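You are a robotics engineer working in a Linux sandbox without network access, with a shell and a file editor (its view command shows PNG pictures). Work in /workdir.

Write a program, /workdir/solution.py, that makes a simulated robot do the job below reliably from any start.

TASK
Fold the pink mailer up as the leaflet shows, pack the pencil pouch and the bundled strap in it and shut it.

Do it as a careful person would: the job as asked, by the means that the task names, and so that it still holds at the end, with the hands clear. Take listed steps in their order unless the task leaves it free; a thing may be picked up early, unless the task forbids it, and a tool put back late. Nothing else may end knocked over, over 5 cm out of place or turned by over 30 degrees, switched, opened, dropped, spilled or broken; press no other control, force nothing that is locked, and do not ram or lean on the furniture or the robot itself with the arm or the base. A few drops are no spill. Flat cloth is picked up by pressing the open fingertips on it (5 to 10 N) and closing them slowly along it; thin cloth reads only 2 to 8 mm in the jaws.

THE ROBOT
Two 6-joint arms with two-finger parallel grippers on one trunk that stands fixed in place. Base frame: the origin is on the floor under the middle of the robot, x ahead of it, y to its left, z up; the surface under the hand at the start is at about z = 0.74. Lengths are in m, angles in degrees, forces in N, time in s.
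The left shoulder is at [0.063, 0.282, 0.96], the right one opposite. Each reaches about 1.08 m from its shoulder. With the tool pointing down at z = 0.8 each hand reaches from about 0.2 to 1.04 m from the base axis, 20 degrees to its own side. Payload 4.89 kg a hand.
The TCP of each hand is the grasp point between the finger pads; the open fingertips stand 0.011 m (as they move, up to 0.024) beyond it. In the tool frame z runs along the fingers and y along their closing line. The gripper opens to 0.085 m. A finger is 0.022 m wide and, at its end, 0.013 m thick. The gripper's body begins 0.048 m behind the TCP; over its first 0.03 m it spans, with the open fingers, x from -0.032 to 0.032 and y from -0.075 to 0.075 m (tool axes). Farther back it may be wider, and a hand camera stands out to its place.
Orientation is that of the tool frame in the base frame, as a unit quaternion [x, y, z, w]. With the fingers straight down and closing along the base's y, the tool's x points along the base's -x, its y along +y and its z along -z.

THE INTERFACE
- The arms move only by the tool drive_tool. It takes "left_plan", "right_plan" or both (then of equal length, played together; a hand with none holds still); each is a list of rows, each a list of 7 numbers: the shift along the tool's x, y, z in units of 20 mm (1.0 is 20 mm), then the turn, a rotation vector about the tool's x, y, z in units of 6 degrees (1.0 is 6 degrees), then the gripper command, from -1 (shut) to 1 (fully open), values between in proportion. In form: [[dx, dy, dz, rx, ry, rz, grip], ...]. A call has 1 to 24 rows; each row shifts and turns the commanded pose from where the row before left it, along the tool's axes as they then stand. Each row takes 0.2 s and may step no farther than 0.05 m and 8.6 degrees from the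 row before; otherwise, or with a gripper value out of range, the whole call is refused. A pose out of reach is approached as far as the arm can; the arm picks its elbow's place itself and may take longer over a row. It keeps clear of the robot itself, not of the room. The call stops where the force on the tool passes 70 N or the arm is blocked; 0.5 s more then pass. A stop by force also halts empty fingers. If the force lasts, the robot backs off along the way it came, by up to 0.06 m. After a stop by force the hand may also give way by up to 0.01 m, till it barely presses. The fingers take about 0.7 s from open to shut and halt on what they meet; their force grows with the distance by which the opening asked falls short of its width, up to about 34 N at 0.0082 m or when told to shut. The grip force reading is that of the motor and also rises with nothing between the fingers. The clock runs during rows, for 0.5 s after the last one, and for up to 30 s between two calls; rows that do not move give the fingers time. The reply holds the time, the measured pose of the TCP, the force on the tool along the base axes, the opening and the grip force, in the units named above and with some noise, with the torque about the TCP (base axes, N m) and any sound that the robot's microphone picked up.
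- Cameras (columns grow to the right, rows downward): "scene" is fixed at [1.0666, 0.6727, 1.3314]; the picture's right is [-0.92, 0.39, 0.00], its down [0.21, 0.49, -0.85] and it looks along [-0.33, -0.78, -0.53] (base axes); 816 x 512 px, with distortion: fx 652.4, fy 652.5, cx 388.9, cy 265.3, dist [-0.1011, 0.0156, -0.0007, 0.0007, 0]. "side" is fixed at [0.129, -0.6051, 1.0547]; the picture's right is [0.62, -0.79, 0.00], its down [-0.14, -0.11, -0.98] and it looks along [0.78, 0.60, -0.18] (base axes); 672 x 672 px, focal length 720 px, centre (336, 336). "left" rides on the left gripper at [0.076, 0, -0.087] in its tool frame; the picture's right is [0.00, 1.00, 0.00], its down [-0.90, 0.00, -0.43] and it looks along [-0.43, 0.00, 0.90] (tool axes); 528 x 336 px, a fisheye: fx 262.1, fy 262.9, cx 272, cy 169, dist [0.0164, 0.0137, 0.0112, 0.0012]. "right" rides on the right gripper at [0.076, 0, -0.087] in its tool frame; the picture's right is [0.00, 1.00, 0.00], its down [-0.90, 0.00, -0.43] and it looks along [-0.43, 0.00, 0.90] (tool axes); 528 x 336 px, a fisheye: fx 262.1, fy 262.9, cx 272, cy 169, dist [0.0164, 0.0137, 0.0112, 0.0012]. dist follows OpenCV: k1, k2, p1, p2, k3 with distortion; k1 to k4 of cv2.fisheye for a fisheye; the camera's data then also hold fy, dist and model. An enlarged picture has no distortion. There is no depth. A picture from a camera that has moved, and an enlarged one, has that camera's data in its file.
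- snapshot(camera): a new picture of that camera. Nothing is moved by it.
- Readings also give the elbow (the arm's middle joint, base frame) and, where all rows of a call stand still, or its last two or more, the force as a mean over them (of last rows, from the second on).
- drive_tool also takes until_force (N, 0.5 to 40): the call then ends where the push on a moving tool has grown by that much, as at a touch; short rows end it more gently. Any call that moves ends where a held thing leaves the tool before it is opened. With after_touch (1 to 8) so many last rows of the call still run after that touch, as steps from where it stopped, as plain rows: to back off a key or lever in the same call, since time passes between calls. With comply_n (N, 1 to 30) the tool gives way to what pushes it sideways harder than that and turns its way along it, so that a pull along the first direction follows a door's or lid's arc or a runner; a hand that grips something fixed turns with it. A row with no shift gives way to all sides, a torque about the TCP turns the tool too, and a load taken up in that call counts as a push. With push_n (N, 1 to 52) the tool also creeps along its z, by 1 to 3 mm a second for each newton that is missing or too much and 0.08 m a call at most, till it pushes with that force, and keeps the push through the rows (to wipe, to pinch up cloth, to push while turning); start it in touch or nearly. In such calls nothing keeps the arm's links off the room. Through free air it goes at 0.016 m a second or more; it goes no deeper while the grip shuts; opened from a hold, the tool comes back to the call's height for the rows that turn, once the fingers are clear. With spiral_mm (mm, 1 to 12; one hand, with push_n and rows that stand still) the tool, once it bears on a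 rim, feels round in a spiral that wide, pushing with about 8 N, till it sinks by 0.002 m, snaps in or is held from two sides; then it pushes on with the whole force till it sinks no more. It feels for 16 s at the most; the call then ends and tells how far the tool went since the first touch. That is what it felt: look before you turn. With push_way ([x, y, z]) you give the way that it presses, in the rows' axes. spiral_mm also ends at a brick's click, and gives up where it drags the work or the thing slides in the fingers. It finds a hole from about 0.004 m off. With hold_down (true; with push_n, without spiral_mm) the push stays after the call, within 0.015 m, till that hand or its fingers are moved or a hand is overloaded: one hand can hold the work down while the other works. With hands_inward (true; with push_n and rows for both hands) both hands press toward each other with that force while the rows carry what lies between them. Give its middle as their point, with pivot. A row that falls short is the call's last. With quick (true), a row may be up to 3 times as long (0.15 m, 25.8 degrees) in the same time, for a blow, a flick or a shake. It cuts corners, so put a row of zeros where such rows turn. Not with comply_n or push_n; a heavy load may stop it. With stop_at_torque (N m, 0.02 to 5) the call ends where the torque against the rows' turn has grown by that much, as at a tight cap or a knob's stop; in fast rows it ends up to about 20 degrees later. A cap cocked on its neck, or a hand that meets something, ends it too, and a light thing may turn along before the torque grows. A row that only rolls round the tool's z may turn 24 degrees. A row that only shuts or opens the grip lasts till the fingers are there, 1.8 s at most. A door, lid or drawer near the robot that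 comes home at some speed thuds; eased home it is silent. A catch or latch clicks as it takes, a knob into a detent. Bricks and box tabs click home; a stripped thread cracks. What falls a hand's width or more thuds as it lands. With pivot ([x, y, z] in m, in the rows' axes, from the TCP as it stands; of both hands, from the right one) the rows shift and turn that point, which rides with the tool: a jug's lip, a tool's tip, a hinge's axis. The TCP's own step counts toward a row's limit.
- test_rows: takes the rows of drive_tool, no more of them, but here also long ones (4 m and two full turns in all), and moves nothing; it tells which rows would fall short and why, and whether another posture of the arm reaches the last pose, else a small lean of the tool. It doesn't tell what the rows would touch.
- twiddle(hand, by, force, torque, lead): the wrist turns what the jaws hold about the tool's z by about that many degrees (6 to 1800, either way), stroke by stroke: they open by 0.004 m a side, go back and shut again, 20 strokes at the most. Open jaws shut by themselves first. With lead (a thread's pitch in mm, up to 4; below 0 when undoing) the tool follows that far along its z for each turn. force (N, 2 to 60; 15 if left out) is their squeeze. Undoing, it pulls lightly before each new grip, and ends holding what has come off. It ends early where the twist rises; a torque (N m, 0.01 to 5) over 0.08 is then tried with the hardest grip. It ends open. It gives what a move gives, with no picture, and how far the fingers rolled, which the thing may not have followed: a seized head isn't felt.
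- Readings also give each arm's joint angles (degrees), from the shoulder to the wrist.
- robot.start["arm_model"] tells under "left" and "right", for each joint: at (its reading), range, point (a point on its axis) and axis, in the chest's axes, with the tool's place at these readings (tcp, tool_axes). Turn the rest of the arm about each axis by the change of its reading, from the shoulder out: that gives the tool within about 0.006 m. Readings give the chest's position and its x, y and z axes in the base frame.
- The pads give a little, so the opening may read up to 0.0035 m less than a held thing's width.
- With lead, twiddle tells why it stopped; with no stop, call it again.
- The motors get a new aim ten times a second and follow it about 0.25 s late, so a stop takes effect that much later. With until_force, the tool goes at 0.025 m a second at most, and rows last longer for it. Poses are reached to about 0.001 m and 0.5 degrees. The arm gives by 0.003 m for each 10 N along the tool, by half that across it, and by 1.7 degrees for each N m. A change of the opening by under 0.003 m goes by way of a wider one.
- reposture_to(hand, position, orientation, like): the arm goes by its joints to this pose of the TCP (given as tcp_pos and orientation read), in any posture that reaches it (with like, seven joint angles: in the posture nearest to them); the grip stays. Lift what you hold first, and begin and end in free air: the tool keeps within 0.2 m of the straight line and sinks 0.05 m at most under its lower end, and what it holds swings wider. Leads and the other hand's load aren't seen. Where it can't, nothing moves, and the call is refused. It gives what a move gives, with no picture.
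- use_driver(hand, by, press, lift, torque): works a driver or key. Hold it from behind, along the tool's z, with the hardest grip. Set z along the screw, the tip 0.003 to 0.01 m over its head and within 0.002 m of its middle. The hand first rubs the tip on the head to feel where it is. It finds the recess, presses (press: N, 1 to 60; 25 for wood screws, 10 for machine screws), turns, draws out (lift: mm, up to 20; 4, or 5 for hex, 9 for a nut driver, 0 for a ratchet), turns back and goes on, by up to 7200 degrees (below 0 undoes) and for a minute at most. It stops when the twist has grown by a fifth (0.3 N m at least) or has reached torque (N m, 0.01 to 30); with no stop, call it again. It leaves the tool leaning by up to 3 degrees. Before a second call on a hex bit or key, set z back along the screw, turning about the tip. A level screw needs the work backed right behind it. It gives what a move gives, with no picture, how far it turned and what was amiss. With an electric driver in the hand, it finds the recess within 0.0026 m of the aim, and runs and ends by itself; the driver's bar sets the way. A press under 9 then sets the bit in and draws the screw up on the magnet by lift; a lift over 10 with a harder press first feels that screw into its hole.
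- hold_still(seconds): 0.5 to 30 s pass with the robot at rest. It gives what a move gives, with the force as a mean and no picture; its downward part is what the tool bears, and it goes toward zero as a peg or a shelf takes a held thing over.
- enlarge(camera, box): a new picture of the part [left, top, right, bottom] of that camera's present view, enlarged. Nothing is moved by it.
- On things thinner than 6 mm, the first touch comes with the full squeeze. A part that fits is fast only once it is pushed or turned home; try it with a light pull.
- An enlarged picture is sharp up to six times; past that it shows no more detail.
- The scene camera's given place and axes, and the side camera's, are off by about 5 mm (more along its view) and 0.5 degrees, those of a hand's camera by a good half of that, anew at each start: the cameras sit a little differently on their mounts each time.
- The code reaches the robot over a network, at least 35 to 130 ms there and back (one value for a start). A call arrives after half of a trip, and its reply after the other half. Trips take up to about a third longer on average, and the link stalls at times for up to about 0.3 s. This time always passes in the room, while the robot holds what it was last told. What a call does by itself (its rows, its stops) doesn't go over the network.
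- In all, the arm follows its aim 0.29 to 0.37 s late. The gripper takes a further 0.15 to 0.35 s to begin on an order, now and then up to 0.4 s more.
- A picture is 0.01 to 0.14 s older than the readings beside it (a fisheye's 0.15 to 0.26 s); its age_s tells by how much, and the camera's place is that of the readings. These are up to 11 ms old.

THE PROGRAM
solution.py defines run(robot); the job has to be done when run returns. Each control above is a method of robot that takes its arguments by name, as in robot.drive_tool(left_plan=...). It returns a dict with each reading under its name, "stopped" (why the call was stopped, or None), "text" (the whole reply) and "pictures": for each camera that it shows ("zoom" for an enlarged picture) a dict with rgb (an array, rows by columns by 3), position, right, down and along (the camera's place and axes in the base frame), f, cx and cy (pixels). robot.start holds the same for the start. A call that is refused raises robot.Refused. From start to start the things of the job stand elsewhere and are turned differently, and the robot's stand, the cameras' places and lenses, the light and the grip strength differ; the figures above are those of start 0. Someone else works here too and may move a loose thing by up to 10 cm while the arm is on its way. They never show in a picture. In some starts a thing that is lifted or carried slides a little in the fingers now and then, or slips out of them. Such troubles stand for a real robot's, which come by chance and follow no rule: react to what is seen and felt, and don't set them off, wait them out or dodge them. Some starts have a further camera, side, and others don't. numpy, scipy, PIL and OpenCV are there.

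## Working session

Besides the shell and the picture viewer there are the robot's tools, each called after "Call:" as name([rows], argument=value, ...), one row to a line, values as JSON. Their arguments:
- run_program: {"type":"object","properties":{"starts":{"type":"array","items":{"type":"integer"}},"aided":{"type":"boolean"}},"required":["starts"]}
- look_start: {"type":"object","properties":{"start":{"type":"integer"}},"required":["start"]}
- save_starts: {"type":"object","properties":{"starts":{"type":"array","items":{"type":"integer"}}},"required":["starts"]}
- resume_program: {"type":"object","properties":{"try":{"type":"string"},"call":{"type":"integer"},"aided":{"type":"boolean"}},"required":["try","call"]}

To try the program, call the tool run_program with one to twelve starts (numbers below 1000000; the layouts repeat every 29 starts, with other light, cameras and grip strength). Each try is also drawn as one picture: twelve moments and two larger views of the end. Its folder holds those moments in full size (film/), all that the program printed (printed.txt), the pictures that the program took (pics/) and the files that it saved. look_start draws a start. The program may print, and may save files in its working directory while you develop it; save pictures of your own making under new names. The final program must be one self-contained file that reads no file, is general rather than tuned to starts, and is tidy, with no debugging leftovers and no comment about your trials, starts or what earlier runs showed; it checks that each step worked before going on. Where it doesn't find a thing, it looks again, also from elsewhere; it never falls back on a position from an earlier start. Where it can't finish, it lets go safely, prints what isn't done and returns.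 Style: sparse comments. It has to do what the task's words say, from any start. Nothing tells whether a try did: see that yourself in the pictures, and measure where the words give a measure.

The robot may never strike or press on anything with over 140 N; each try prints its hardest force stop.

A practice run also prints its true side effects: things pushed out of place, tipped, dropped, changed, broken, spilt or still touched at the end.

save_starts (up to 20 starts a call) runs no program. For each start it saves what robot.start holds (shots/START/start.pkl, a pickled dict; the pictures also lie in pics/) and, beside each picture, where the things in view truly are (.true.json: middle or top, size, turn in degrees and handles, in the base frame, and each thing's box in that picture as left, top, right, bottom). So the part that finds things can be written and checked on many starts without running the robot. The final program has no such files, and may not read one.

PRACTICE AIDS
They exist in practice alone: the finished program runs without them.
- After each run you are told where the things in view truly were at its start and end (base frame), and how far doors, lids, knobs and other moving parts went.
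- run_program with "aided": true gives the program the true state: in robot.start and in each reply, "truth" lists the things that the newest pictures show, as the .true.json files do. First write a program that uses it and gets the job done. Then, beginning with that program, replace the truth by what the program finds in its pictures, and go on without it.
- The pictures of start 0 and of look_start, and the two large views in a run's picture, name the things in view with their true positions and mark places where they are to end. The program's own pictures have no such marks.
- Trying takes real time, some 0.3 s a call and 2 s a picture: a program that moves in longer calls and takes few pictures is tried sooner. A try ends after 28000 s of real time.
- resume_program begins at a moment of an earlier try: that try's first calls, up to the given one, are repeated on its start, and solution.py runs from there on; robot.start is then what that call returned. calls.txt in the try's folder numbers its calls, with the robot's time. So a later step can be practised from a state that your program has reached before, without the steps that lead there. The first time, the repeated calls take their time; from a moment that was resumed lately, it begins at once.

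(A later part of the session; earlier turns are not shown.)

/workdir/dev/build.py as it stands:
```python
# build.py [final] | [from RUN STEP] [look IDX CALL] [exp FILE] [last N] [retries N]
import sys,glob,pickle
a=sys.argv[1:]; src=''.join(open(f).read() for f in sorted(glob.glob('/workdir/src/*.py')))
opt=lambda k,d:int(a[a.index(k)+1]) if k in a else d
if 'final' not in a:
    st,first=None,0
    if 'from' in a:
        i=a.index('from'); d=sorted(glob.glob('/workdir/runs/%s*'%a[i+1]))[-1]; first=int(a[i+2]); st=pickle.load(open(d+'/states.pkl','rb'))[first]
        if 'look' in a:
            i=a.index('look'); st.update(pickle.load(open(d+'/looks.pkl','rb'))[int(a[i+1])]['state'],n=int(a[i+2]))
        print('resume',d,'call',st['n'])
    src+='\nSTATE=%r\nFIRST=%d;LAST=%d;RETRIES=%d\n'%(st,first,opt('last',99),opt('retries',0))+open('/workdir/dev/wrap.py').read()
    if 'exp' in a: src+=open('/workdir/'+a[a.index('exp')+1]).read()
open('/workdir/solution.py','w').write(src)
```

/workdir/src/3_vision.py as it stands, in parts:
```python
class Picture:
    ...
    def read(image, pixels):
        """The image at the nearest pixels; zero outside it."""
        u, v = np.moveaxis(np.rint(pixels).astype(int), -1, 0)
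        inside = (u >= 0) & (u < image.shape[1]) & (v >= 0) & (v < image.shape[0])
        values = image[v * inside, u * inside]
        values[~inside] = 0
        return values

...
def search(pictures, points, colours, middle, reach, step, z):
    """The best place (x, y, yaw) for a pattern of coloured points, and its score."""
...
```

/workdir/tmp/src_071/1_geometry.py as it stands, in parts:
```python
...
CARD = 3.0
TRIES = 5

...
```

View /workdir/tmp/m1.png

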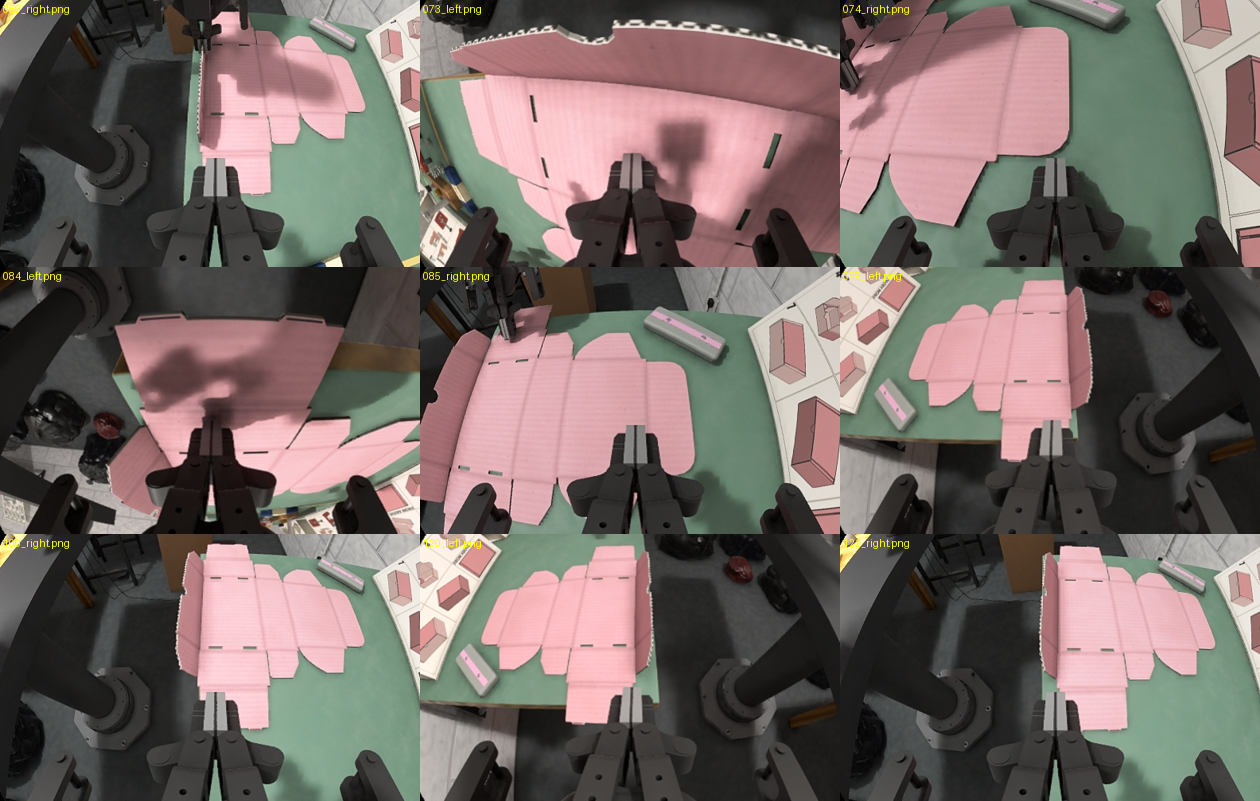

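View /workdir/tmp/m.png

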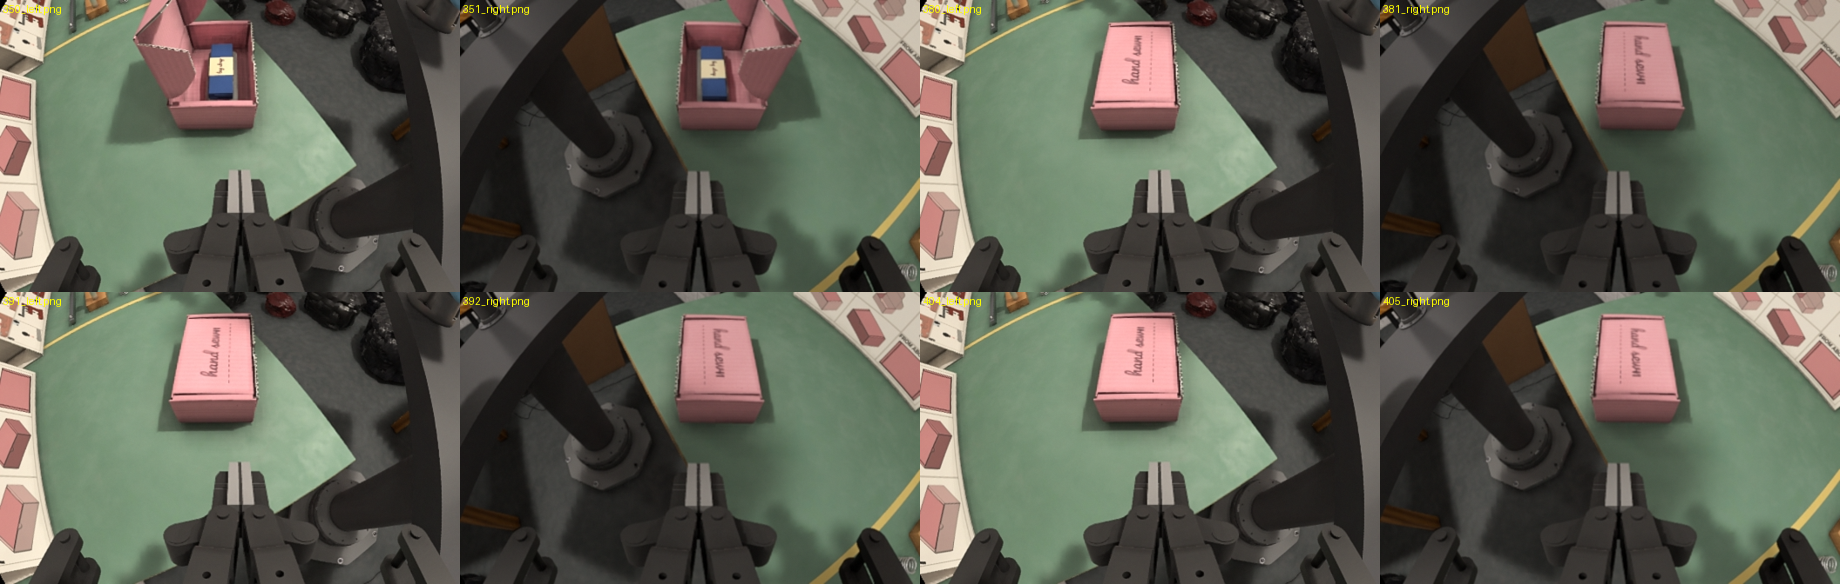

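```bash
cd /workdir; sed -i 's/^TRIES = 5/TRIES = 7/' src/1_geometry.py; python dev/build.py retries 12
```

```text
(no output)
```

Call:
run_program(starts=[22,23,42,51], aided=true)

```text
start 22: the program ran to its end; ended at 700 s after 329 calls; force stops 0; side effects: none; picture: runs/075_start22/film.png
truly, at the start (base frame, m): pink mailer middle [0.719, -0.144, 0.741], turned -76.0 degrees; pencil pouch middle [0.722, 0.123, 0.749], turned -10.0 degrees; pink mailer inside top [0.723, -0.143, 0.743], turned -76.0 degrees; bundled strap middle [0.91, -0.325, 0.748], turned -155.0 degrees; pivot pin middle [0.665, -0.47, 0.763], turned -90.0 degrees; press ram middle [0.815, -0.47, 0.791], turned -90.0 degrees; return spring middle [0.735, -0.47, 0.755], turned -90.0 degrees; ball grip middle [0.665, -0.555, 0.758], turned -90.0 degrees; pink mailer right inner wall middle [0.765, -0.324, 0.741], turned to 0.0 degrees (shut 90.0, open 0.0); pink mailer left inner wall middle [0.673, 0.035, 0.741], turned to 0.0 degrees (shut 90.0, open 0.0); pink mailer right front ear middle [0.667, -0.272, 0.741], turned to -0.0 degrees (shut 90.0, open 0.0); pink mailer right wall top middle [0.757, -0.293, 0.741], turned to 0.0 degrees (shut 90.0, open 0.0); upper die middle [0.735, -0.555, 0.752], turned -90.0 degrees; lower die middle [0.815, -0.528, 0.762], turned -90.0 degrees; pink mailer left wall top middle [0.681, 0.004, 0.741], turned to 0.0 degrees (shut 90.0, open 0.0); pink mailer right outer wall middle [0.749, -0.261, 0.741], turned to -0.0 degrees (shut 90.0, open 0.0)
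truly, at the end (base frame, m): pink mailer middle [0.61, -0.15, 0.741], turned -91.0 degrees; pencil pouch middle [0.601, -0.148, 0.752], turned -90.0 degrees; pink mailer inside top [0.614, -0.15, 0.743], turned -91.0 degrees; bundled strap middle [0.602, -0.148, 0.769], turned -91.0 degrees; pink mailer right wall top middle [0.608, -0.238, 0.8], turned to 93.0 degrees (shut 90.0, open 0.0); pink mailer left wall top middle [0.611, -0.062, 0.8], turned to 90.9 degrees (shut 90.0, open 0.0); pivot pin middle [0.665, -0.47, 0.763], turned -90.0 degrees; pink mailer right outer wall middle [0.608, -0.241, 0.771], turned to 89.5 degrees (shut 90.0, open 0.0); pink mailer right front ear middle [0.576, -0.237, 0.771], turned to 89.4 degrees (shut 90.0, open 0.0); pink mailer left front ear middle [0.579, -0.062, 0.771], turned to 89.4 degrees (shut 90.0, open 0.0); pink mailer left outer wall middle [0.612, -0.059, 0.771], turned to 89.5 degrees (shut 90.0, open 0.0); pink mailer right lid wing middle [0.609, -0.23, 0.777], turned to 89.0 degrees (shut 90.0, open 0.0); pink mailer right inner wall middle [0.608, -0.234, 0.771], turned to 86.3 degrees (shut 90.0, open 0.0); pink mailer left lid wing middle [0.612, -0.07, 0.777], turned to 89.5 degrees (shut 90.0, open 0.0); pink mailer left inner wall middle [0.611, -0.066, 0.771], turned to 88.4 degrees (shut 90.0, open 0.0); pink mailer right back ear middle [0.638, -0.238, 0.769], turned to 89.5 degrees (shut 90.0, open 0.0)
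truly, parts that move: pink mailer right inner wall turns from 90 (shut) to 0 (open) degrees: 0 at the start, 0 to 103.4 on the way, 86.3 at the end; pink mailer left inner wall turns from 90 (shut) to 0 (open) degrees: 0 at the start, 0 to 107.1 on the way, 88.4 at the end; pink mailer right front ear turns from 90 (shut) to 0 (open) degrees: -0 at the start, -1.1 to 152.2 on the way, 89.4 at the end; pink mailer right wall top turns from 90 (shut) to 0 (open) degrees: 0 at the start, 0 to 93.9 on the way, 93 at the end; pink mailer left wall top turns from 90 (shut) to 0 (open) degrees: 0 at the start, 0 to 93.9 on the way, 90.9 at the end; pink mailer right outer wall turns from 90 (shut) to 0 (open) degrees: -0 at the start, -0.1 to 90.4 on the way, 89.5 at the end; pink mailer front wall turns from 90 (shut) to 0 (open) degrees: 0 at the start, 0 to 97.7 on the way, 85.9 at the end; pink mailer right back ear turns from 90 (shut) to 0 (open) degrees: 0 at the start, -30.2 to 146.6 on the way, 89.5 at the end
done box 1.5 0.0 y-0.7 t0 | lfe=89 lw=90 lo=90 lt=91 li=88 rfe=89 rbe=90 rw=89 ro=90 rt=93 ri=86 wing z [0.777, 0.777]

start 23: the program ran to its end; ended at 792 s after 375 calls; force stops 0; side effects: none; picture: runs/075_start23/film.png
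truly, at the start (base frame, m): pink mailer middle [0.69, -0.1, 0.741], turned -121.0 degrees; pencil pouch middle [0.876, 0.125, 0.749], turned -38.0 degrees; pink mailer inside top [0.694, -0.102, 0.743], turned -121.0 degrees; bundled strap middle [0.757, -0.367, 0.748], turned -169.0 degrees; pivot pin middle [0.665, -0.47, 0.763], turned -90.0 degrees; pink mailer right inner wall middle [0.594, -0.259, 0.741], turned to 0.0 degrees (shut 90.0, open 0.0); ball grip middle [0.665, -0.555, 0.758], turned -90.0 degrees; return spring middle [0.735, -0.47, 0.755], turned -90.0 degrees; pink mailer right wall top middle [0.611, -0.231, 0.741], turned to 0.0 degrees (shut 90.0, open 0.0); press ram middle [0.815, -0.47, 0.791], turned -90.0 degrees; pink mailer right outer wall middle [0.628, -0.203, 0.741], turned to -0.0 degrees (shut 90.0, open 0.0); pink mailer right back ear middle [0.703, -0.238, 0.741], turned to 0.0 degrees (shut 90.0, open 0.0); upper die middle [0.735, -0.555, 0.752], turned -90.0 degrees; pink mailer right front ear middle [0.563, -0.153, 0.741], turned to -0.0 degrees (shut 90.0, open 0.0); pink mailer right lid wing middle [0.78, -0.272, 0.741], turned to 0.0 degrees (shut 90.0, open 0.0); lower die middle [0.815, -0.528, 0.762], turned -90.0 degrees
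truly, at the end (base frame, m): pink mailer middle [0.616, -0.031, 0.741], turned -90.0 degrees; pencil pouch middle [0.609, -0.027, 0.752], turned -90.0 degrees; pink mailer inside top [0.62, -0.031, 0.743], turned -90.0 degrees; bundled strap middle [0.61, -0.032, 0.769], turned -90.0 degrees; pink mailer left wall top middle [0.616, 0.057, 0.8], turned to 92.5 degrees (shut 90.0, open 0.0); pink mailer right wall top middle [0.617, -0.118, 0.801], turned to 90.4 degrees (shut 90.0, open 0.0); pink mailer left outer wall middle [0.616, 0.06, 0.771], turned to 89.5 degrees (shut 90.0, open 0.0); pink mailer right outer wall middle [0.617, -0.122, 0.771], turned to 89.5 degrees (shut 90.0, open 0.0); pink mailer right front ear middle [0.585, -0.119, 0.771], turned to 89.4 degrees (shut 90.0, open 0.0); pink mailer left front ear middle [0.584, 0.057, 0.771], turned to 89.4 degrees (shut 90.0, open 0.0); pink mailer left lid wing middle [0.617, 0.049, 0.777], turned to 89.0 degrees (shut 90.0, open 0.0); pink mailer right lid wing middle [0.617, -0.11, 0.777], turned to 89.9 degrees (shut 90.0, open 0.0); pink mailer left inner wall middle [0.616, 0.053, 0.771], turned to 86.8 degrees (shut 90.0, open 0.0); pink mailer right inner wall middle [0.617, -0.115, 0.771], turned to 88.9 degrees (shut 90.0, open 0.0); pink mailer left back ear middle [0.646, 0.057, 0.769], turned to 89.5 degrees (shut 90.0, open 0.0); pink mailer right back ear middle [0.646, -0.118, 0.769], turned to 89.5 degrees (shut 90.0, open 0.0)
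truly, parts that move: pink mailer right inner wall turns from 90 (shut) to 0 (open) degrees: 0 at the start, 0 to 108.2 on the way, 88.9 at the end; pink mailer right wall top turns from 90 (shut) to 0 (open) degrees: 0 at the start, 0 to 93.7 on the way, 90.4 at the end; pink mailer right outer wall turns from 90 (shut) to 0 (open) degrees: -0 at the start, -0 to 90.4 on the way, 89.5 at the end; pink mailer right back ear turns from 90 (shut) to 0 (open) degrees: 0 at the start, -31.2 to 144.9 on the way, 89.5 at the end; pink mailer right front ear turns from 90 (shut) to 0 (open) degrees: -0 at the start, -1.2 to 154.4 on the way, 89.4 at the end; pink mailer right lid wing turns from 90 (shut) to 0 (open) degrees: 0 at the start, 0 to 172 on the way, 89.9 at the end; pink mailer back wall turns from 90 (shut) to 0 (open) degrees: -0 at the start, -0 to 152.7 on the way, 91.3 at the end; pink mailer lid turns from 90 (shut) to 0 (open) degrees: -0 at the start, -5.1 to 95.2 on the way, 91.2 at the end
Trying again, as a finger has met the pencil pouch.
TROUBLE #222 a finger has met the pencil pouch ['<lambda>:787', 'pack:1253', 'pick:1228'] box 0.7 -0.6 y0.9 t0 | b=87 lbe=89 rfe=89 rbe=89 ro=90 rt=92 ri=87
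done box -0.1 -4.4 y0.3 t0 | lfe=89 lbe=90 lw=89 lo=90 lt=92 li=87 rfe=89 rbe=90 rw=90 ro=90 rt=90 ri=89 wing z [0.777, 0.777]

start 42: the program ran to its end; ended at 768 s after 377 calls; force stops 0; side effects: none; picture: runs/075_start42/film.png
truly, at the start (base frame, m): pink mailer middle [0.7, -0.094, 0.741], turned -110.0 degrees; pencil pouch middle [0.934, 0.052, 0.749], turned -22.0 degrees; pink mailer inside top [0.704, -0.095, 0.743], turned -110.0 degrees; bundled strap middle [0.833, -0.37, 0.748], turned 101.0 degrees; pivot pin middle [0.715, -0.47, 0.763], turned -90.0 degrees; pink mailer right inner wall middle [0.636, -0.268, 0.741], turned to 0.0 degrees (shut 90.0, open 0.0); ball grip middle [0.715, -0.555, 0.758], turned -90.0 degrees; pink mailer right wall top middle [0.647, -0.237, 0.741], turned to 0.0 degrees (shut 90.0, open 0.0); return spring middle [0.785, -0.47, 0.755], turned -90.0 degrees; pink mailer left front ear middle [0.662, 0.039, 0.741], turned to -0.0 degrees (shut 90.0, open 0.0); pink mailer right outer wall middle [0.658, -0.207, 0.741], turned to -0.0 degrees (shut 90.0, open 0.0); press ram middle [0.865, -0.47, 0.791], turned -90.0 degrees; pink mailer right back ear middle [0.739, -0.226, 0.741], turned to 0.0 degrees (shut 90.0, open 0.0); upper die middle [0.785, -0.555, 0.752], turned -90.0 degrees; pink mailer right front ear middle [0.585, -0.169, 0.741], turned to -0.0 degrees (shut 90.0, open 0.0); pink mailer front wall middle [0.622, -0.065, 0.741], turned to 0.0 degrees (shut 90.0, open 0.0)
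truly, at the end (base frame, m): pink mailer middle [0.67, -0.102, 0.741], turned -87.0 degrees; pencil pouch middle [0.663, -0.104, 0.752], turned -88.0 degrees; pink mailer inside top [0.674, -0.102, 0.743], turned -87.0 degrees; bundled strap middle [0.664, -0.1, 0.769], turned -87.0 degrees; pink mailer right wall top middle [0.674, -0.19, 0.8], turned to 93.3 degrees (shut 90.0, open 0.0); pink mailer left wall top middle [0.665, -0.014, 0.8], turned to 91.8 degrees (shut 90.0, open 0.0); pink mailer right outer wall middle [0.675, -0.193, 0.771], turned to 89.5 degrees (shut 90.0, open 0.0); pink mailer right front ear middle [0.642, -0.191, 0.771], turned to 89.4 degrees (shut 90.0, open 0.0); pink mailer left outer wall middle [0.665, -0.011, 0.771], turned to 89.5 degrees (shut 90.0, open 0.0); pink mailer left front ear middle [0.633, -0.016, 0.771], turned to 89.4 degrees (shut 90.0, open 0.0); pink mailer right lid wing middle [0.675, -0.182, 0.777], turned to 89.0 degrees (shut 90.0, open 0.0); pink mailer right inner wall middle [0.674, -0.186, 0.771], turned to 86.0 degrees (shut 90.0, open 0.0); pink mailer left lid wing middle [0.666, -0.022, 0.777], turned to 89.0 degrees (shut 90.0, open 0.0); pink mailer left inner wall middle [0.665, -0.018, 0.771], turned to 87.5 degrees (shut 90.0, open 0.0); pivot pin middle [0.715, -0.47, 0.763], turned -90.0 degrees; pink mailer right back ear middle [0.704, -0.188, 0.769], turned to 89.5 degrees (shut 90.0, open 0.0)
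truly, parts that move: pink mailer right inner wall turns from 90 (shut) to 0 (open) degrees: 0 at the start, 0 to 109.6 on the way, 86 at the end; pink mailer right wall top turns from 90 (shut) to 0 (open) degrees: 0 at the start, 0 to 94.9 on the way, 93.3 at the end; pink mailer left front ear turns from 90 (shut) to 0 (open) degrees: -0 at the start, -1.1 to 150.9 on the way, 89.4 at the end; pink mailer right outer wall turns from 90 (shut) to 0 (open) degrees: -0 at the start, -0 to 90.4 on the way, 89.5 at the end; pink mailer right back ear turns from 90 (shut) to 0 (open) degrees: 0 at the start, -27.6 to 148.2 on the way, 89.5 at the end; pink mailer right front ear turns from 90 (shut) to 0 (open) degrees: -0 at the start, -1.1 to 152.6 on the way, 89.4 at the end; pink mailer front wall turns from 90 (shut) to 0 (open) degrees: 0 at the start, 0 to 99.1 on the way, 86.4 at the end; pink mailer right lid wing turns from 90 (shut) to 0 (open) degrees: 0 at the start, -0.7 to 162.9 on the way, 89 at the end
Trying again, as the front panel is folded by only 20 degrees.
TROUBLE #37 the front panel is folded by only 20 degrees ['raise_front:879', 'require:766'] box -0.9 -0.9 y0.1 t0 | f=20
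done box -0.2 -3.4 y-0.1 t0 | lfe=89 lw=89 lo=90 lt=92 li=88 rfe=89 rbe=90 rw=89 ro=90 rt=93 ri=86 wing z [0.777, 0.777]

start 51: the program ran to its end; ended at 670 s after 321 calls; force stops 0; side effects: none; picture: runs/075_start51/film.png
truly, at the start (base frame, m): pink mailer middle [0.719, -0.144, 0.741], turned -76.0 degrees; pencil pouch middle [0.722, 0.123, 0.749], turned -10.0 degrees; pink mailer inside top [0.723, -0.143, 0.743], turned -76.0 degrees; bundled strap middle [0.91, -0.325, 0.748], turned -155.0 degrees; pivot pin middle [0.665, -0.47, 0.763], turned -90.0 degrees; press ram middle [0.815, -0.47, 0.791], turned -90.0 degrees; return spring middle [0.735, -0.47, 0.755], turned -90.0 degrees; ball grip middle [0.665, -0.555, 0.758], turned -90.0 degrees; pink mailer left inner wall middle [0.673, 0.036, 0.741], turned to 0.0 degrees (shut 90.0, open 0.0); upper die middle [0.735, -0.555, 0.752], turned -90.0 degrees; pink mailer left wall top middle [0.681, 0.004, 0.741], turned to 0.0 degrees (shut 90.0, open 0.0); pink mailer right front ear middle [0.667, -0.272, 0.741], turned to -0.0 degrees (shut 90.0, open 0.0); lower die middle [0.815, -0.528, 0.762], turned -90.0 degrees; pink mailer right inner wall middle [0.765, -0.324, 0.741], turned to 0.0 degrees (shut 90.0, open 0.0); pink mailer left front ear middle [0.612, -0.057, 0.741], turned to -0.0 degrees (shut 90.0, open 0.0); pink mailer right wall top middle [0.757, -0.293, 0.741], turned to 0.0 degrees (shut 90.0, open 0.0)
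truly, at the end (base frame, m): pink mailer middle [0.615, -0.148, 0.741], turned -92.0 degrees; pencil pouch middle [0.607, -0.145, 0.752], turned -92.0 degrees; pink mailer inside top [0.619, -0.148, 0.743], turned -92.0 degrees; bundled strap middle [0.607, -0.147, 0.769], turned -92.0 degrees; pink mailer left wall top middle [0.617, -0.061, 0.8], turned to 91.0 degrees (shut 90.0, open 0.0); pink mailer right wall top middle [0.612, -0.236, 0.8], turned to 92.8 degrees (shut 90.0, open 0.0); pivot pin middle [0.665, -0.47, 0.763], turned -90.0 degrees; pink mailer left outer wall middle [0.617, -0.057, 0.771], turned to 89.5 degrees (shut 90.0, open 0.0); pink mailer left front ear middle [0.585, -0.06, 0.771], turned to 89.4 degrees (shut 90.0, open 0.0); pink mailer right outer wall middle [0.612, -0.239, 0.771], turned to 89.5 degrees (shut 90.0, open 0.0); pink mailer right front ear middle [0.58, -0.235, 0.771], turned to 89.4 degrees (shut 90.0, open 0.0); pink mailer left lid wing middle [0.618, -0.069, 0.777], turned to 90.2 degrees (shut 90.0, open 0.0); pink mailer left inner wall middle [0.617, -0.064, 0.771], turned to 88.3 degrees (shut 90.0, open 0.0); pink mailer right lid wing middle [0.613, -0.228, 0.777], turned to 89.0 degrees (shut 90.0, open 0.0); pink mailer right inner wall middle [0.612, -0.232, 0.771], turned to 86.5 degrees (shut 90.0, open 0.0); pink mailer left back ear middle [0.647, -0.062, 0.769], turned to 89.5 degrees (shut 90.0, open 0.0)
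truly, parts that move: pink mailer left inner wall turns from 90 (shut) to 0 (open) degrees: 0 at the start, 0 to 108.8 on the way, 88.3 at the end; pink mailer left wall top turns from 90 (shut) to 0 (open) degrees: 0 at the start, 0 to 93.8 on the way, 91 at the end; pink mailer right front ear turns from 90 (shut) to 0 (open) degrees: -0 at the start, -1.2 to 163.2 on the way, 89.4 at the end; pink mailer right inner wall turns from 90 (shut) to 0 (open) degrees: 0 at the start, 0 to 107.4 on the way, 86.5 at the end; pink mailer left front ear turns from 90 (shut) to 0 (open) degrees: -0 at the start, -1.2 to 150.3 on the way, 89.4 at the end; pink mailer right wall top turns from 90 (shut) to 0 (open) degrees: 0 at the start, 0 to 94.6 on the way, 92.8 at the end; pink mailer right outer wall turns from 90 (shut) to 0 (open) degrees: -0 at the start, -0.1 to 90.4 on the way, 89.5 at the end; pink mailer front wall turns from 90 (shut) to 0 (open) degrees: 0 at the start, 0 to 96.1 on the way, 86.1 at the end
done box -1.3 0.4 y0.6 t0 | lfe=89 lbe=90 lw=90 lo=90 lt=91 li=88 rfe=89 rw=89 ro=90 rt=93 ri=86 wing z [0.777, 0.777]
```

```bash
cd /workdir; sed -n 1,75p runs/075_start42/log.txt | cut -c1-150 | grep -v TEXT; grep -B7 -A22 TROUBLE runs/075_start23/log.txt | cut -c1-120 | grep -v TEXT
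```

```text
STEP 0 finding the things #0 t0
  #1 survey:801/overview:794 l [721. 230. 360.] w0.0 F [-0. -0.  1.] box 700.0 -94.0 y-110.0 t0 |  
  #5 survey:808 l [645. 124. 300.] w0.0 F [ 0. -0.  0.] box 700.0 -94.0 y-110.2 t0 |  
SEE box 0.5 0.1 y0.3 t0 | {'left': array([-0.4, -2.6, -0.1,  0.1,  0.1,  0.1]), 'right': array([-0.8, -0.8, -0.6,  0. , -0.2, -0.3])} bench [581.1 189
ITEM L1 pencil pouch err [ 0.1 -0. ] 0 at [-218.2  168.2    9. ]
ITEM L1 bundled strap err [-1.1 -1.9] 1 at [212.5 221.4   8. ]
STEP 1 raising the front wall #8 t14
  #9 raise_front:849 l [ -35. -136.  170.] w85.0 F [-0. -0. -1.] box 0.5 0.1 y0.3 t0 |  
  #11 raise_front:850 r [ 2. 32. 18.] w0.1 F [ 0.  1. -0.] box 0.5 0.1 y0.3 t0 |  
  #12 raise_front:850 r [ 3. 34.  9.] w0.1 F [ 1.  0. -0.] box 0.5 0.1 y0.2 t0 |  stopped in row 5 (right hand): the force on the to
  #13 raise_front:850 r [ 3. 34.  9.] w0.1 F [ 3. -7. 23.] box 0.2 1.1 y0.3 t0 |  
SEE #15 L2 raise_front:851 True [0.88, 0.88] box 0.3 -0.1 y0.3 t0 |
  #16 raise_front:858 l [-35. -79.   9.] w85.0 F [ 0. -1.  0.] box 0.3 -0.1 y0.3 t0 |  
  #17 raise_front:862 l [-35. -70.   3.] w85.0 F [-0. -3.  3.] box 0.3 -0.1 y0.0 t0 |  
  #18 raise_front:863 l [-35. -69.   3.] w85.0 F [-1. -9.  5.] box -0.0 0.8 y-0.1 t0 |  
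  #19 raise_front:865 l [-36. -62.  25.] w85.0 F [ -3. -10.  -0.] box -0.7 2.7 y-0.1 t0 | f=22  
SEE #22 L3 raise_front:867 True [0.93, 0.93] box -1.1 -0.3 y0.1 t0 | f=23
  #23 raise_front:871 l [-36. -75.  19.] w85.0 F [ 0.  0. -0.] box -1.1 -0.3 y0.1 t0 | f=7  
  #24 raise_front:858 l [-34. -79.   9.] w85.0 F [-1.  1. -0.] box -1.1 -0.3 y0.1 t0 | f=7  
  #25 raise_front:862 l [-35. -72.   3.] w85.0 F [-0. -2.  4.] box -1.1 -0.3 y0.1 t0 | f=7  
  #26 raise_front:863 l [-35. -69.   3.] w85.0 F [ 0. -6.  6.] box -1.1 -0.3 y0.1 t0 | f=6  
  #27 raise_front:865 l [-35. -55.  36.] w85.0 F [ 1. -6. -1.] box -1.1 -0.3 y0.1 t0 | f=42  
SEE #30 L4 raise_front:867 True [0.83, 0.83] box -0.2 -1.3 y0.4 t0 | f=44
  #31 raise_front:874 l [-36. -37.  48.] w29.6 F [0. 0. 0.] box -0.2 -1.3 y0.1 t0 | f=20  
  #32 raise_front:875 l [-35. -53.  37.] w60.8 F [ 0. -0.  1.] box -0.2 -1.3 y0.1 t0 | f=20  
  #33 raise_front:876 r [ 3. 29. 24.] w0.1 F [-1.  0.  0.] box -0.2 -1.3 y0.3 t0 | f=20  
  #35 raise_front:878 r [221. -27. 171.] w0.1 F [ 0. -0. -0.] box -0.2 -1.3 y0.3 t0 | f=20  
SEE #37 L5 raise_front:878 True [0.75, 0.97] box -0.9 -0.9 y0.1 t0 | f=20
TROUBLE #37 the front panel is folded by only 20 degrees ['raise_front:879', 'require:766'] box -0.9 -0.9 y0.1 t0 | f=20
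  #42  r [220. -27. 171.] w24.7 F [-0.  0.  0.] box -0.9 -0.9 y0.1 t0 | f=20  
  #43  r [266. -26. 210.] w24.7 F [-0. -0. -1.] box -0.9 -0.9 y0.1 t0 | f=20  
  #44  r [266. -27. 250.] w24.7 F [ 0.  0. -0.] box -0.9 -0.9 y0.1 t0 | f=20  
  #45  l [-35. -53.  45.] w85.0 F [-0. -0.  0.] box -0.9 -0.9 y0.1 t0 | f=20  
  #46  l [-37. -53. 105.] w85.0 F [0. 0. 0.] box -0.9 -0.9 y0.1 t0 | f=20  
  #47  l [-36. -52. 250.] w85.0 F [0. 0. 1.] box -0.9 -0.9 y0.1 t0 | f=20  
  #49 recover:1395 l [-220.  -33.  250.] w0.0 F [-0.  0.  1.] box -0.9 -0.9 y0.1 t0 | f=20  
  #50 recover:1397 l [-220.  -33.  171.] w0.0 F [-0.  1.  0.] box -0.9 -0.9 y0.1 t0 | f=20  
SEE #53 L6 recover:1397 True [0.97, 0.97] box -0.5 -0.8 y0.1 t0 | f=20
  #55 raise_front:849 l [ -36. -137.  169.] w85.0 F [0. 0. 0.] box -0.5 -0.8 y0.1 t0 | f=20  
  #57 raise_front:850 r [ 2. 34. 17.] w0.0 F [ 1.  0. -0.] box -0.5 -0.8 y0.1 t0 | f=20  
  #58 raise_front:850 r [ 4. 34.  9.] w0.0 F [ 0. -1.  2.] box -0.5 -0.8 y0.1 t0 | f=20  stopped in row 5 (right hand): the force on the to
  #59 raise_front:850 r [ 4. 34.  8.] w0.0 F [ 3. -6. 23.] box -0.5 -0.8 y-0.2 t0 | f=20  
SEE #61 L7 raise_front:851 True [0.89, 0.89] box -0.1 -1.1 y0.0 t0 | f=20
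  #62 raise_front:858 l [-35. -84.  18.] w85.0 F [1. 0. 1.] box -0.1 -1.1 y0.0 t0 | f=20  
  #63 raise_front:862 l [-35. -68.   8.] w85.0 F [ 1.  0. -0.] box -0.5 -0.1 y0.0 t0 | f=20  
  #64 raise_front:863 l [-35. -64.   9.] w85.0 F [-1. -6.  2.] box 0.1 1.2 y-0.3 t0 | f=21  
  #65 raise_front:865 l [-35. -40.  39.] w85.0 F [-2. -4. -1.] box 0.1 1.2 y0.0 t0 | f=58  
SEE #68 L8 raise_front:867 True [0.82, 0.82] box -1.5 -2.8 y0.2 t0 | f=63(61)
  #69 raise_front:874 l [-35. -33.  47.] w30.7 F [ 1. -1.  0.] box -2.2 -0.9 y-0.6 t0 | f=99  
  #70 raise_front:875 l [-35. -54.  36.] w59.8 F [-0. -0.  1.] box -2.2 -0.9 y-0.6 t0 | f=69  
  #71 raise_front:876 r [ 2. 30. 24.] w0.0 F [-1.  0. -1.] box -2.2 -0.9 y-0.8 t0 | f=69  
  #73 raise_front:878 r [221. -25. 171.] w0.0 F [-0. -0.  0.] box -2.2 -0.9 y-0.8 t0 | f=69  
SEE #75 L9 raise_front:878 True [0.97, 0.97] box -0.3 -0.7 y-0.2 t0 | f=69
STEP 2 drawing the blank near #75 t148
  #76 carry:916/draw:903/grasp_front:897 l [-35. -55.  32.] w29.6 F [ 0. -0. -0.] box -0.7 5.6 y-0.6 t0 | f=70  
  #77 carry:916/draw:903/grasp_front:898 l [-36. -53.  34.] w2.9 F [-1.  1.  3.] box -1.0 1.2 y-0.1 t0 | f=90  
  #78 carry:916/draw:903/grasp_front:898 l [-36. -53.  34.] w2.9 F [-0.  1.  3.] box -1.0 1.2 y-0.1 t0 | f=90  
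  #79 carry:916/draw:906 l [-36. -36. 110.] w2.9 F [0. 0. 0.] box -1.8 8.4 y0.2 t16 | f=88  
  #80 carry:916/draw:908 r [220. -30. 200.] w0.0 F [-0.  0.  0.] box -13.7 53.4 y-22.4 t16 | f=88  
  #81 carry:916/draw:909 l [-35. -38. 109.] w2.9 F [-1. -0. -0.] box -0.1 6.3 y-0.2 t17 | f=87  
  #82 carry:916/draw:910 l [-35. -53.  34.] w2.9 F [-0. -1.  4.] box -1.2 1.3 y0.1 t0 | f=90  
  #83 carry:916/draw:911 r [220. -30. 170.] w0.0 F [-0.  0.  1.] box -1.2 1.3 y0.1 t0 | f=90  
SEE #85 L10 carry:916/draw:911 True [0.92, 0.92] box -0.2 -0.8 y-0.1 t0 | f=90
STEP 3 raising the back wall #85 t166
  #86 raise_back:947/get_under_lid:924 l [-49. -46.  88.] w2.9 F [-1. -1. -1.] box -7.1 3.3 y0.6 t16 | f=89  
  #87 raise_back:947/get_under_lid:927 r [ 62. 241.  11.] w0.0 F [-0. -1. -0.] box -7.1 3.3 y0.3 t16 | f=89  
  #88 raise_back:947/get_under_lid:928 l [-34. -56.  34.] w3.2 F [-0. -1.  5.] box -0.2 -1.8 y0.3 t4 | f=94  
  #89 raise_back:947/get_under_lid:929 l [-34. -56.  39.] w60.1 F [-0. -0.  0.] box -0.2 -1.8 y0.3 t4 | f=69  
  #90 raise_back:947/get_under_lid:929 l [-33. -56.  97.] w60.1 F [ 0. -0.  0.] box -1.2 -1.8 y0.3 t4 | f=69  
  #91 raise_back:948 l [-39. -19.  14.] w0.0 F [-0. -0.  0.] box -1.2 -1.8 y1.3 t4 | f=69 b=2 l=2  
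  #92 raise_back:948 l [-39. -19.   6.] w0.0 F [0. 0. 1.] box -2.2 -1.8 y1.3 t1 | f=69 b=5 l=4  stopped in row 5 (left hand): the force on the too
  #93 raise_back:948 l [-39. -19.   4.] w0.0 F [-3. -3. 18.] box -2.2 -1.8 y1.3 t0 | f=69 b=6 l=5  
SEE #96 L11 raise_back:949 True [0.83] box -0.1 -1.9 y0.3 t0 | f=69 b=6 l=5
  #98 raise_back:950 r [ 60. 203. 102.] w0.0 F [-0.  0. -0.] box -0.0 -0.9 y1.3 t0 | f=69 b=41 l=2  
SEE #215 L21 second_side:1142/check_side:1119 True [0.9, 0.9] box 0.7 -0.6 y0.1 t0 | lfe=89 lbe=89 lo=90 lt=93(90) li=86
STEP 8 packing the pouch #215 t442
  #217 pack:1253/pick:1218/fetch:1197 l [-240.  151.  131.] w0.0 F [ 0.  0. -0.] box 0.7 -0.6 y0.1 t0 | lbe=89 lo=90 lt=
  #218 pack:1253/pick:1218/fetch:1198 l [-154.  264.  104.] w85.0 F [ 1. -0.  0.] box 0.7 -0.6 y0.9 t0 | b=87 lbe=89 rfe
ITEM L22 pencil pouch err [ 0.8 -0.5] -0 at [-152.2  263.4    9. ]
  #221 pack:1253/pick:1226 l [-155.  262.   38.] w74.1 F [-0. -0.  0.] box 0.7 -0.6 y0.9 t0 | b=87 lbe=89 rfe=89 rbe=89 
  #222 pack:1253/pick:1227 l [-151.  264.   17.] w74.1 F [-1. -1.  2.] box 0.7 -0.6 y0.9 t0 | b=87 lbe=89 rfe=89 rbe=89 
TROUBLE #222 a finger has met the pencil pouch ['<lambda>:787', 'pack:1253', 'pick:1228'] box 0.7 -0.6 y0.9 t0 | b=87 lb
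  #227  r [221. -28. 170.] w24.8 F [-0. -0. -0.] box 0.7 -0.6 y0.9 t0 | b=87 lbe=89 rfe=89 rbe=89 ro=90 rt=92 ri=87  
  #228  r [266. -28. 209.] w24.8 F [-0. -0.  0.] box 0.7 -0.6 y0.1 t0 | b=87 lbe=89 lo=90 lt=93 li=86 rfe=89 ro=90 rt=92
  #229  r [267. -25. 250.] w24.8 F [-0.  1.  0.] box 0.7 -0.6 y0.9 t0 | b=87 lbe=89 lo=90 lt=93 li=86 rt=92  
  #230  l [-151.  263.   21.] w85.0 F [-0. -0.  1.] box 0.7 -0.6 y0.9 t0 | b=87 lbe=89 lo=90 lt=93 li=86 rt=92  
  #231  l [-150.  264.   82.] w85.0 F [ 1. -0. -0.] box 0.7 -0.6 y0.9 t0 | b=87 lbe=89 lo=90 lt=93 li=86 rt=92  
  #232  l [-151.  263.  249.] w85.0 F [ 0. -0. -0.] box 0.7 -0.6 y0.9 t0 | rfe=89 rbe=89 ro=90 rt=92 ri=87  
  #233 recover:1395 l [-220.  -30.  249.] w0.0 F [-0.  1.  0.] box 0.7 -0.6 y0.1 t0 | lfe=89 lbe=89 lo=90 lt=93 li=86 rf
  #234 recover:1397 l [-219.  -29.  170.] w0.0 F [-0. -1. -1.] box 0.7 -0.6 y0.1 t0 | lfe=89 lbe=89 lo=90 lt=93 li=86 rf
SEE #237 L23 recover:1397 True [0.91, 0.9] box 0.7 -0.8 y0.2 t0 | lfe=89 lbe=89 lo=90 lt=93(90) li=86(90) rfe=89 rbe=89 
  #239 pack:1248 l [-201.  -31.  116.] w85.0 F [-1. -1.  0.] box 0.7 -0.8 y0.2 t0 | lfe=89 lbe=89 lo=90 lt=93 li=86 rfe=
  #240 pack:1249/packed:1239 l [ -2. -33. 117.] w85.0 F [-1. -0. -0.] box 0.7 -0.8 y0.9 t0 | f=87 b=87 lfe=89 lo=90 lt=9
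  #243 pack:1249/packed:1241 l [-198.  -28.  112.] w85.0 F [-0.  0.  1.] box 0.7 -0.8 y0.2 t0 | lfe=89 lbe=89 lo=90 lt=9
  #245 pack:1249/packed:1242 l [-220.  -29.  170.] w0.2 F [-0. -0. -1.] box 0.7 -0.8 y0.2 t0 | lfe=89 lbe=89 lo=90 lt=93
SEE #248 L25 pack:1249/packed:1242 True [0.9] box 0.5 -1.0 y0.2 t0 | lfe=89 lbe=89 lo=90 lt=93(90) li=86(90) rfe=89 rbe=
  #250 pack:1251/sight:1147/overview:794 l [-261.  109.  360.] w0.2 F [ 0. -0. -0.] box 0.5 -1.0 y0.2 t0 | lbe=89 lo=90 
  #255 pack:1251/sight:1149 l [-221.  -29.  169.] w0.2 F [ 1.  0. -0.] box 0.5 -1.0 y0.2 t0 | lfe=89 lbe=89 lo=90 lt=93 
  #257 pack:1253/pick:1218/fetch:1197 l [-238.  150.  132.] w0.2 F [ 1. -1.  0.] box 0.5 -1.0 y0.2 t0 | lbe=89 lo=90 lt=
  #258 pack:1253/pick:1218/fetch:1198 l [-128.  177.  103.] w85.0 F [-1.  1.  0.] box 0.5 -1.0 y0.2 t0 | b=87 lbe=89 lo=
ITEM L27 pencil pouch err [1.3 0.7] -0 at [-126.3  178.4    9. ]
  #261 pack:1253/pick:1226 l [-127.  178.   37.] w74.6 F [-1.  0. -1.] box 0.5 -1.0 y0.2 t0 | b=87 lfe=89 lbe=89 lo=90 l
  #262 pack:1253/pick:1227 l [-127.  177.   11.] w74.6 F [ 1. -0.  1.] box 0.5 -1.0 y0.2 t0 | b=87 lfe=89 lbe=89 lo=90 l
```

```bash
cd /workdir; python - <<'E'
import glob,re
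for d in sorted(glob.glob('runs/06[6-9]*')+glob.glob('runs/07[0-5]*')):
    try: L=open(d+'/log.txt').read().split('STEP 2')[0].splitlines()
    except: continue
    print(d[5:],[re.search(r' f=(\S+)',l).group(1) for l in L if l.startswith('SEE') and 'raise_front' in l and ' f=' in l],end='; ')
E
```

```text
066_start10 ['24', '44', '67']; 066_start14 ['23(20)', '46(44)', '68']; 066_start2 ['23', '46', '68']; 066_start8 ['21', '44', '68']; 067_start0 ['3', '26', '46', '68']; 067_start1 ['23', '45', '67']; 067_start14 ['26(23)', '45(43)', '68']; 067_start2 ['3', '27', '47', '68']; 067_start4 ['21', '45', '68']; 067_start6 ['4', '26', '43', '67']; 067_start7 ['23', '44(42)', '68']; 067_start9 ['21', '43', '67']; 068_start11 ['22', '44', '68']; 068_start3 ['24', '45', '67']; 068_start5 ['25(23)', '48(45)', '68']; 068_start9 ['21', '43', '67']; 069_start12 ['22', '41', '68']; 069_start13 ['26', '47', '68']; 069_start15 ['6', '43', '68']; 069_start16 ['22', '46(43)', '67', '69']; 070_start12 ['21', '43', '67']; 070_start17 ['20', '8', '33', '55(53)', '68']; 070_start18 ['22', '44', '67']; 070_start19 ['-0(69)', '22', '44', '67']; 071_start30 ['22', '44', '68']; 071_start39 ['21(18)', '44(41)', '67']; 071_start43 ['3', '26', '45', '68']; 071_start45 ['22', '45', '68']; 071_start58 ['22', '44', '68']; 071_start62 ['22', '42', '68']; 071_start65 ['22', '43', '67']; 071_start67 ['3', '24', '46', '67']; 072_start45 ['27', '50', '69']; 072_start59 ['23', '44', '67']; 072_start68 ['21', '43', '68']; 072_start72 ['22', '43', '67']; 075_start22 ['3', '27', '51', '68']; 075_start23 ['21', '44', '67']; 075_start42 ['23', '44', '20', '20', '63(61)', '69']; 075_start51 ['21', '40', '67']; 
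```

```bash
cd /workdir; python dev/build.py final; cp solution.py tmp/final_v2.py; diff tmp/final_v1.py solution.py
```

```text
19c19
< TRIES = 5
---
> TRIES = 7
556a557,559
>     def footprint(self):
>         return self.frame.out(grid(np.linspace(-.5, .5, 12) * self.length, np.linspace(-.5, .5, 5) * self.width, [0]))
> 
813a817,818
>             if item.frame is None:
>                 self.sight(item)
880,882c885,886
<             spots = [frame.into(item.frame.out(item.length / 2 * k * ACROSS))
<                      for item in self.items if item.frame for k in (-1, 0, 1)]
<             return min([np.linalg.norm(rim - spot, axis=1).min() for spot in spots] + [65]) - .2 * abs(frame.o[1])
---
>             room, far = rim.query(frame.into(spots))[0].min(), self.bench.into(frame.o)[0] - 290
>             return min(room, 45) + 2 * min(room, 30) - .2 * abs(frame.o[1]) - max(0, far)
884c888,889
<         rim, yaw = self.mailer.rim()[0], np.clip(self.bench.yaw, -106, -74)
---
>         spots = np.vstack([item.footprint() for item in self.items])
>         rim, yaw = spatial.KDTree(self.mailer.rim()[0]), np.clip(self.bench.yaw, -106, -74)
886c891
<         return max((Frame(*self.bench.out(vec(x, depth, 0))[:2], yaw) for x in range(220, 291, 10)), key=merit)
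---
>         return max((Frame(*self.bench.out(vec(x, depth, 0))[:2], yaw) for x in range(220, 341, 10)), key=merit)
1055c1060
<         grasp, beside = self.at(holder), rising(19, 55).shifted(66 * k * ACROSS)
---
>         grasp, beside = self.at(holder), rising(19, 35).shifted(66 * k * ACROSS)
1408c1413
<             except Trouble:
---
>             except Trouble as trouble:
1410a1416
>                 print('Trying again, as %s.' % trouble)
```

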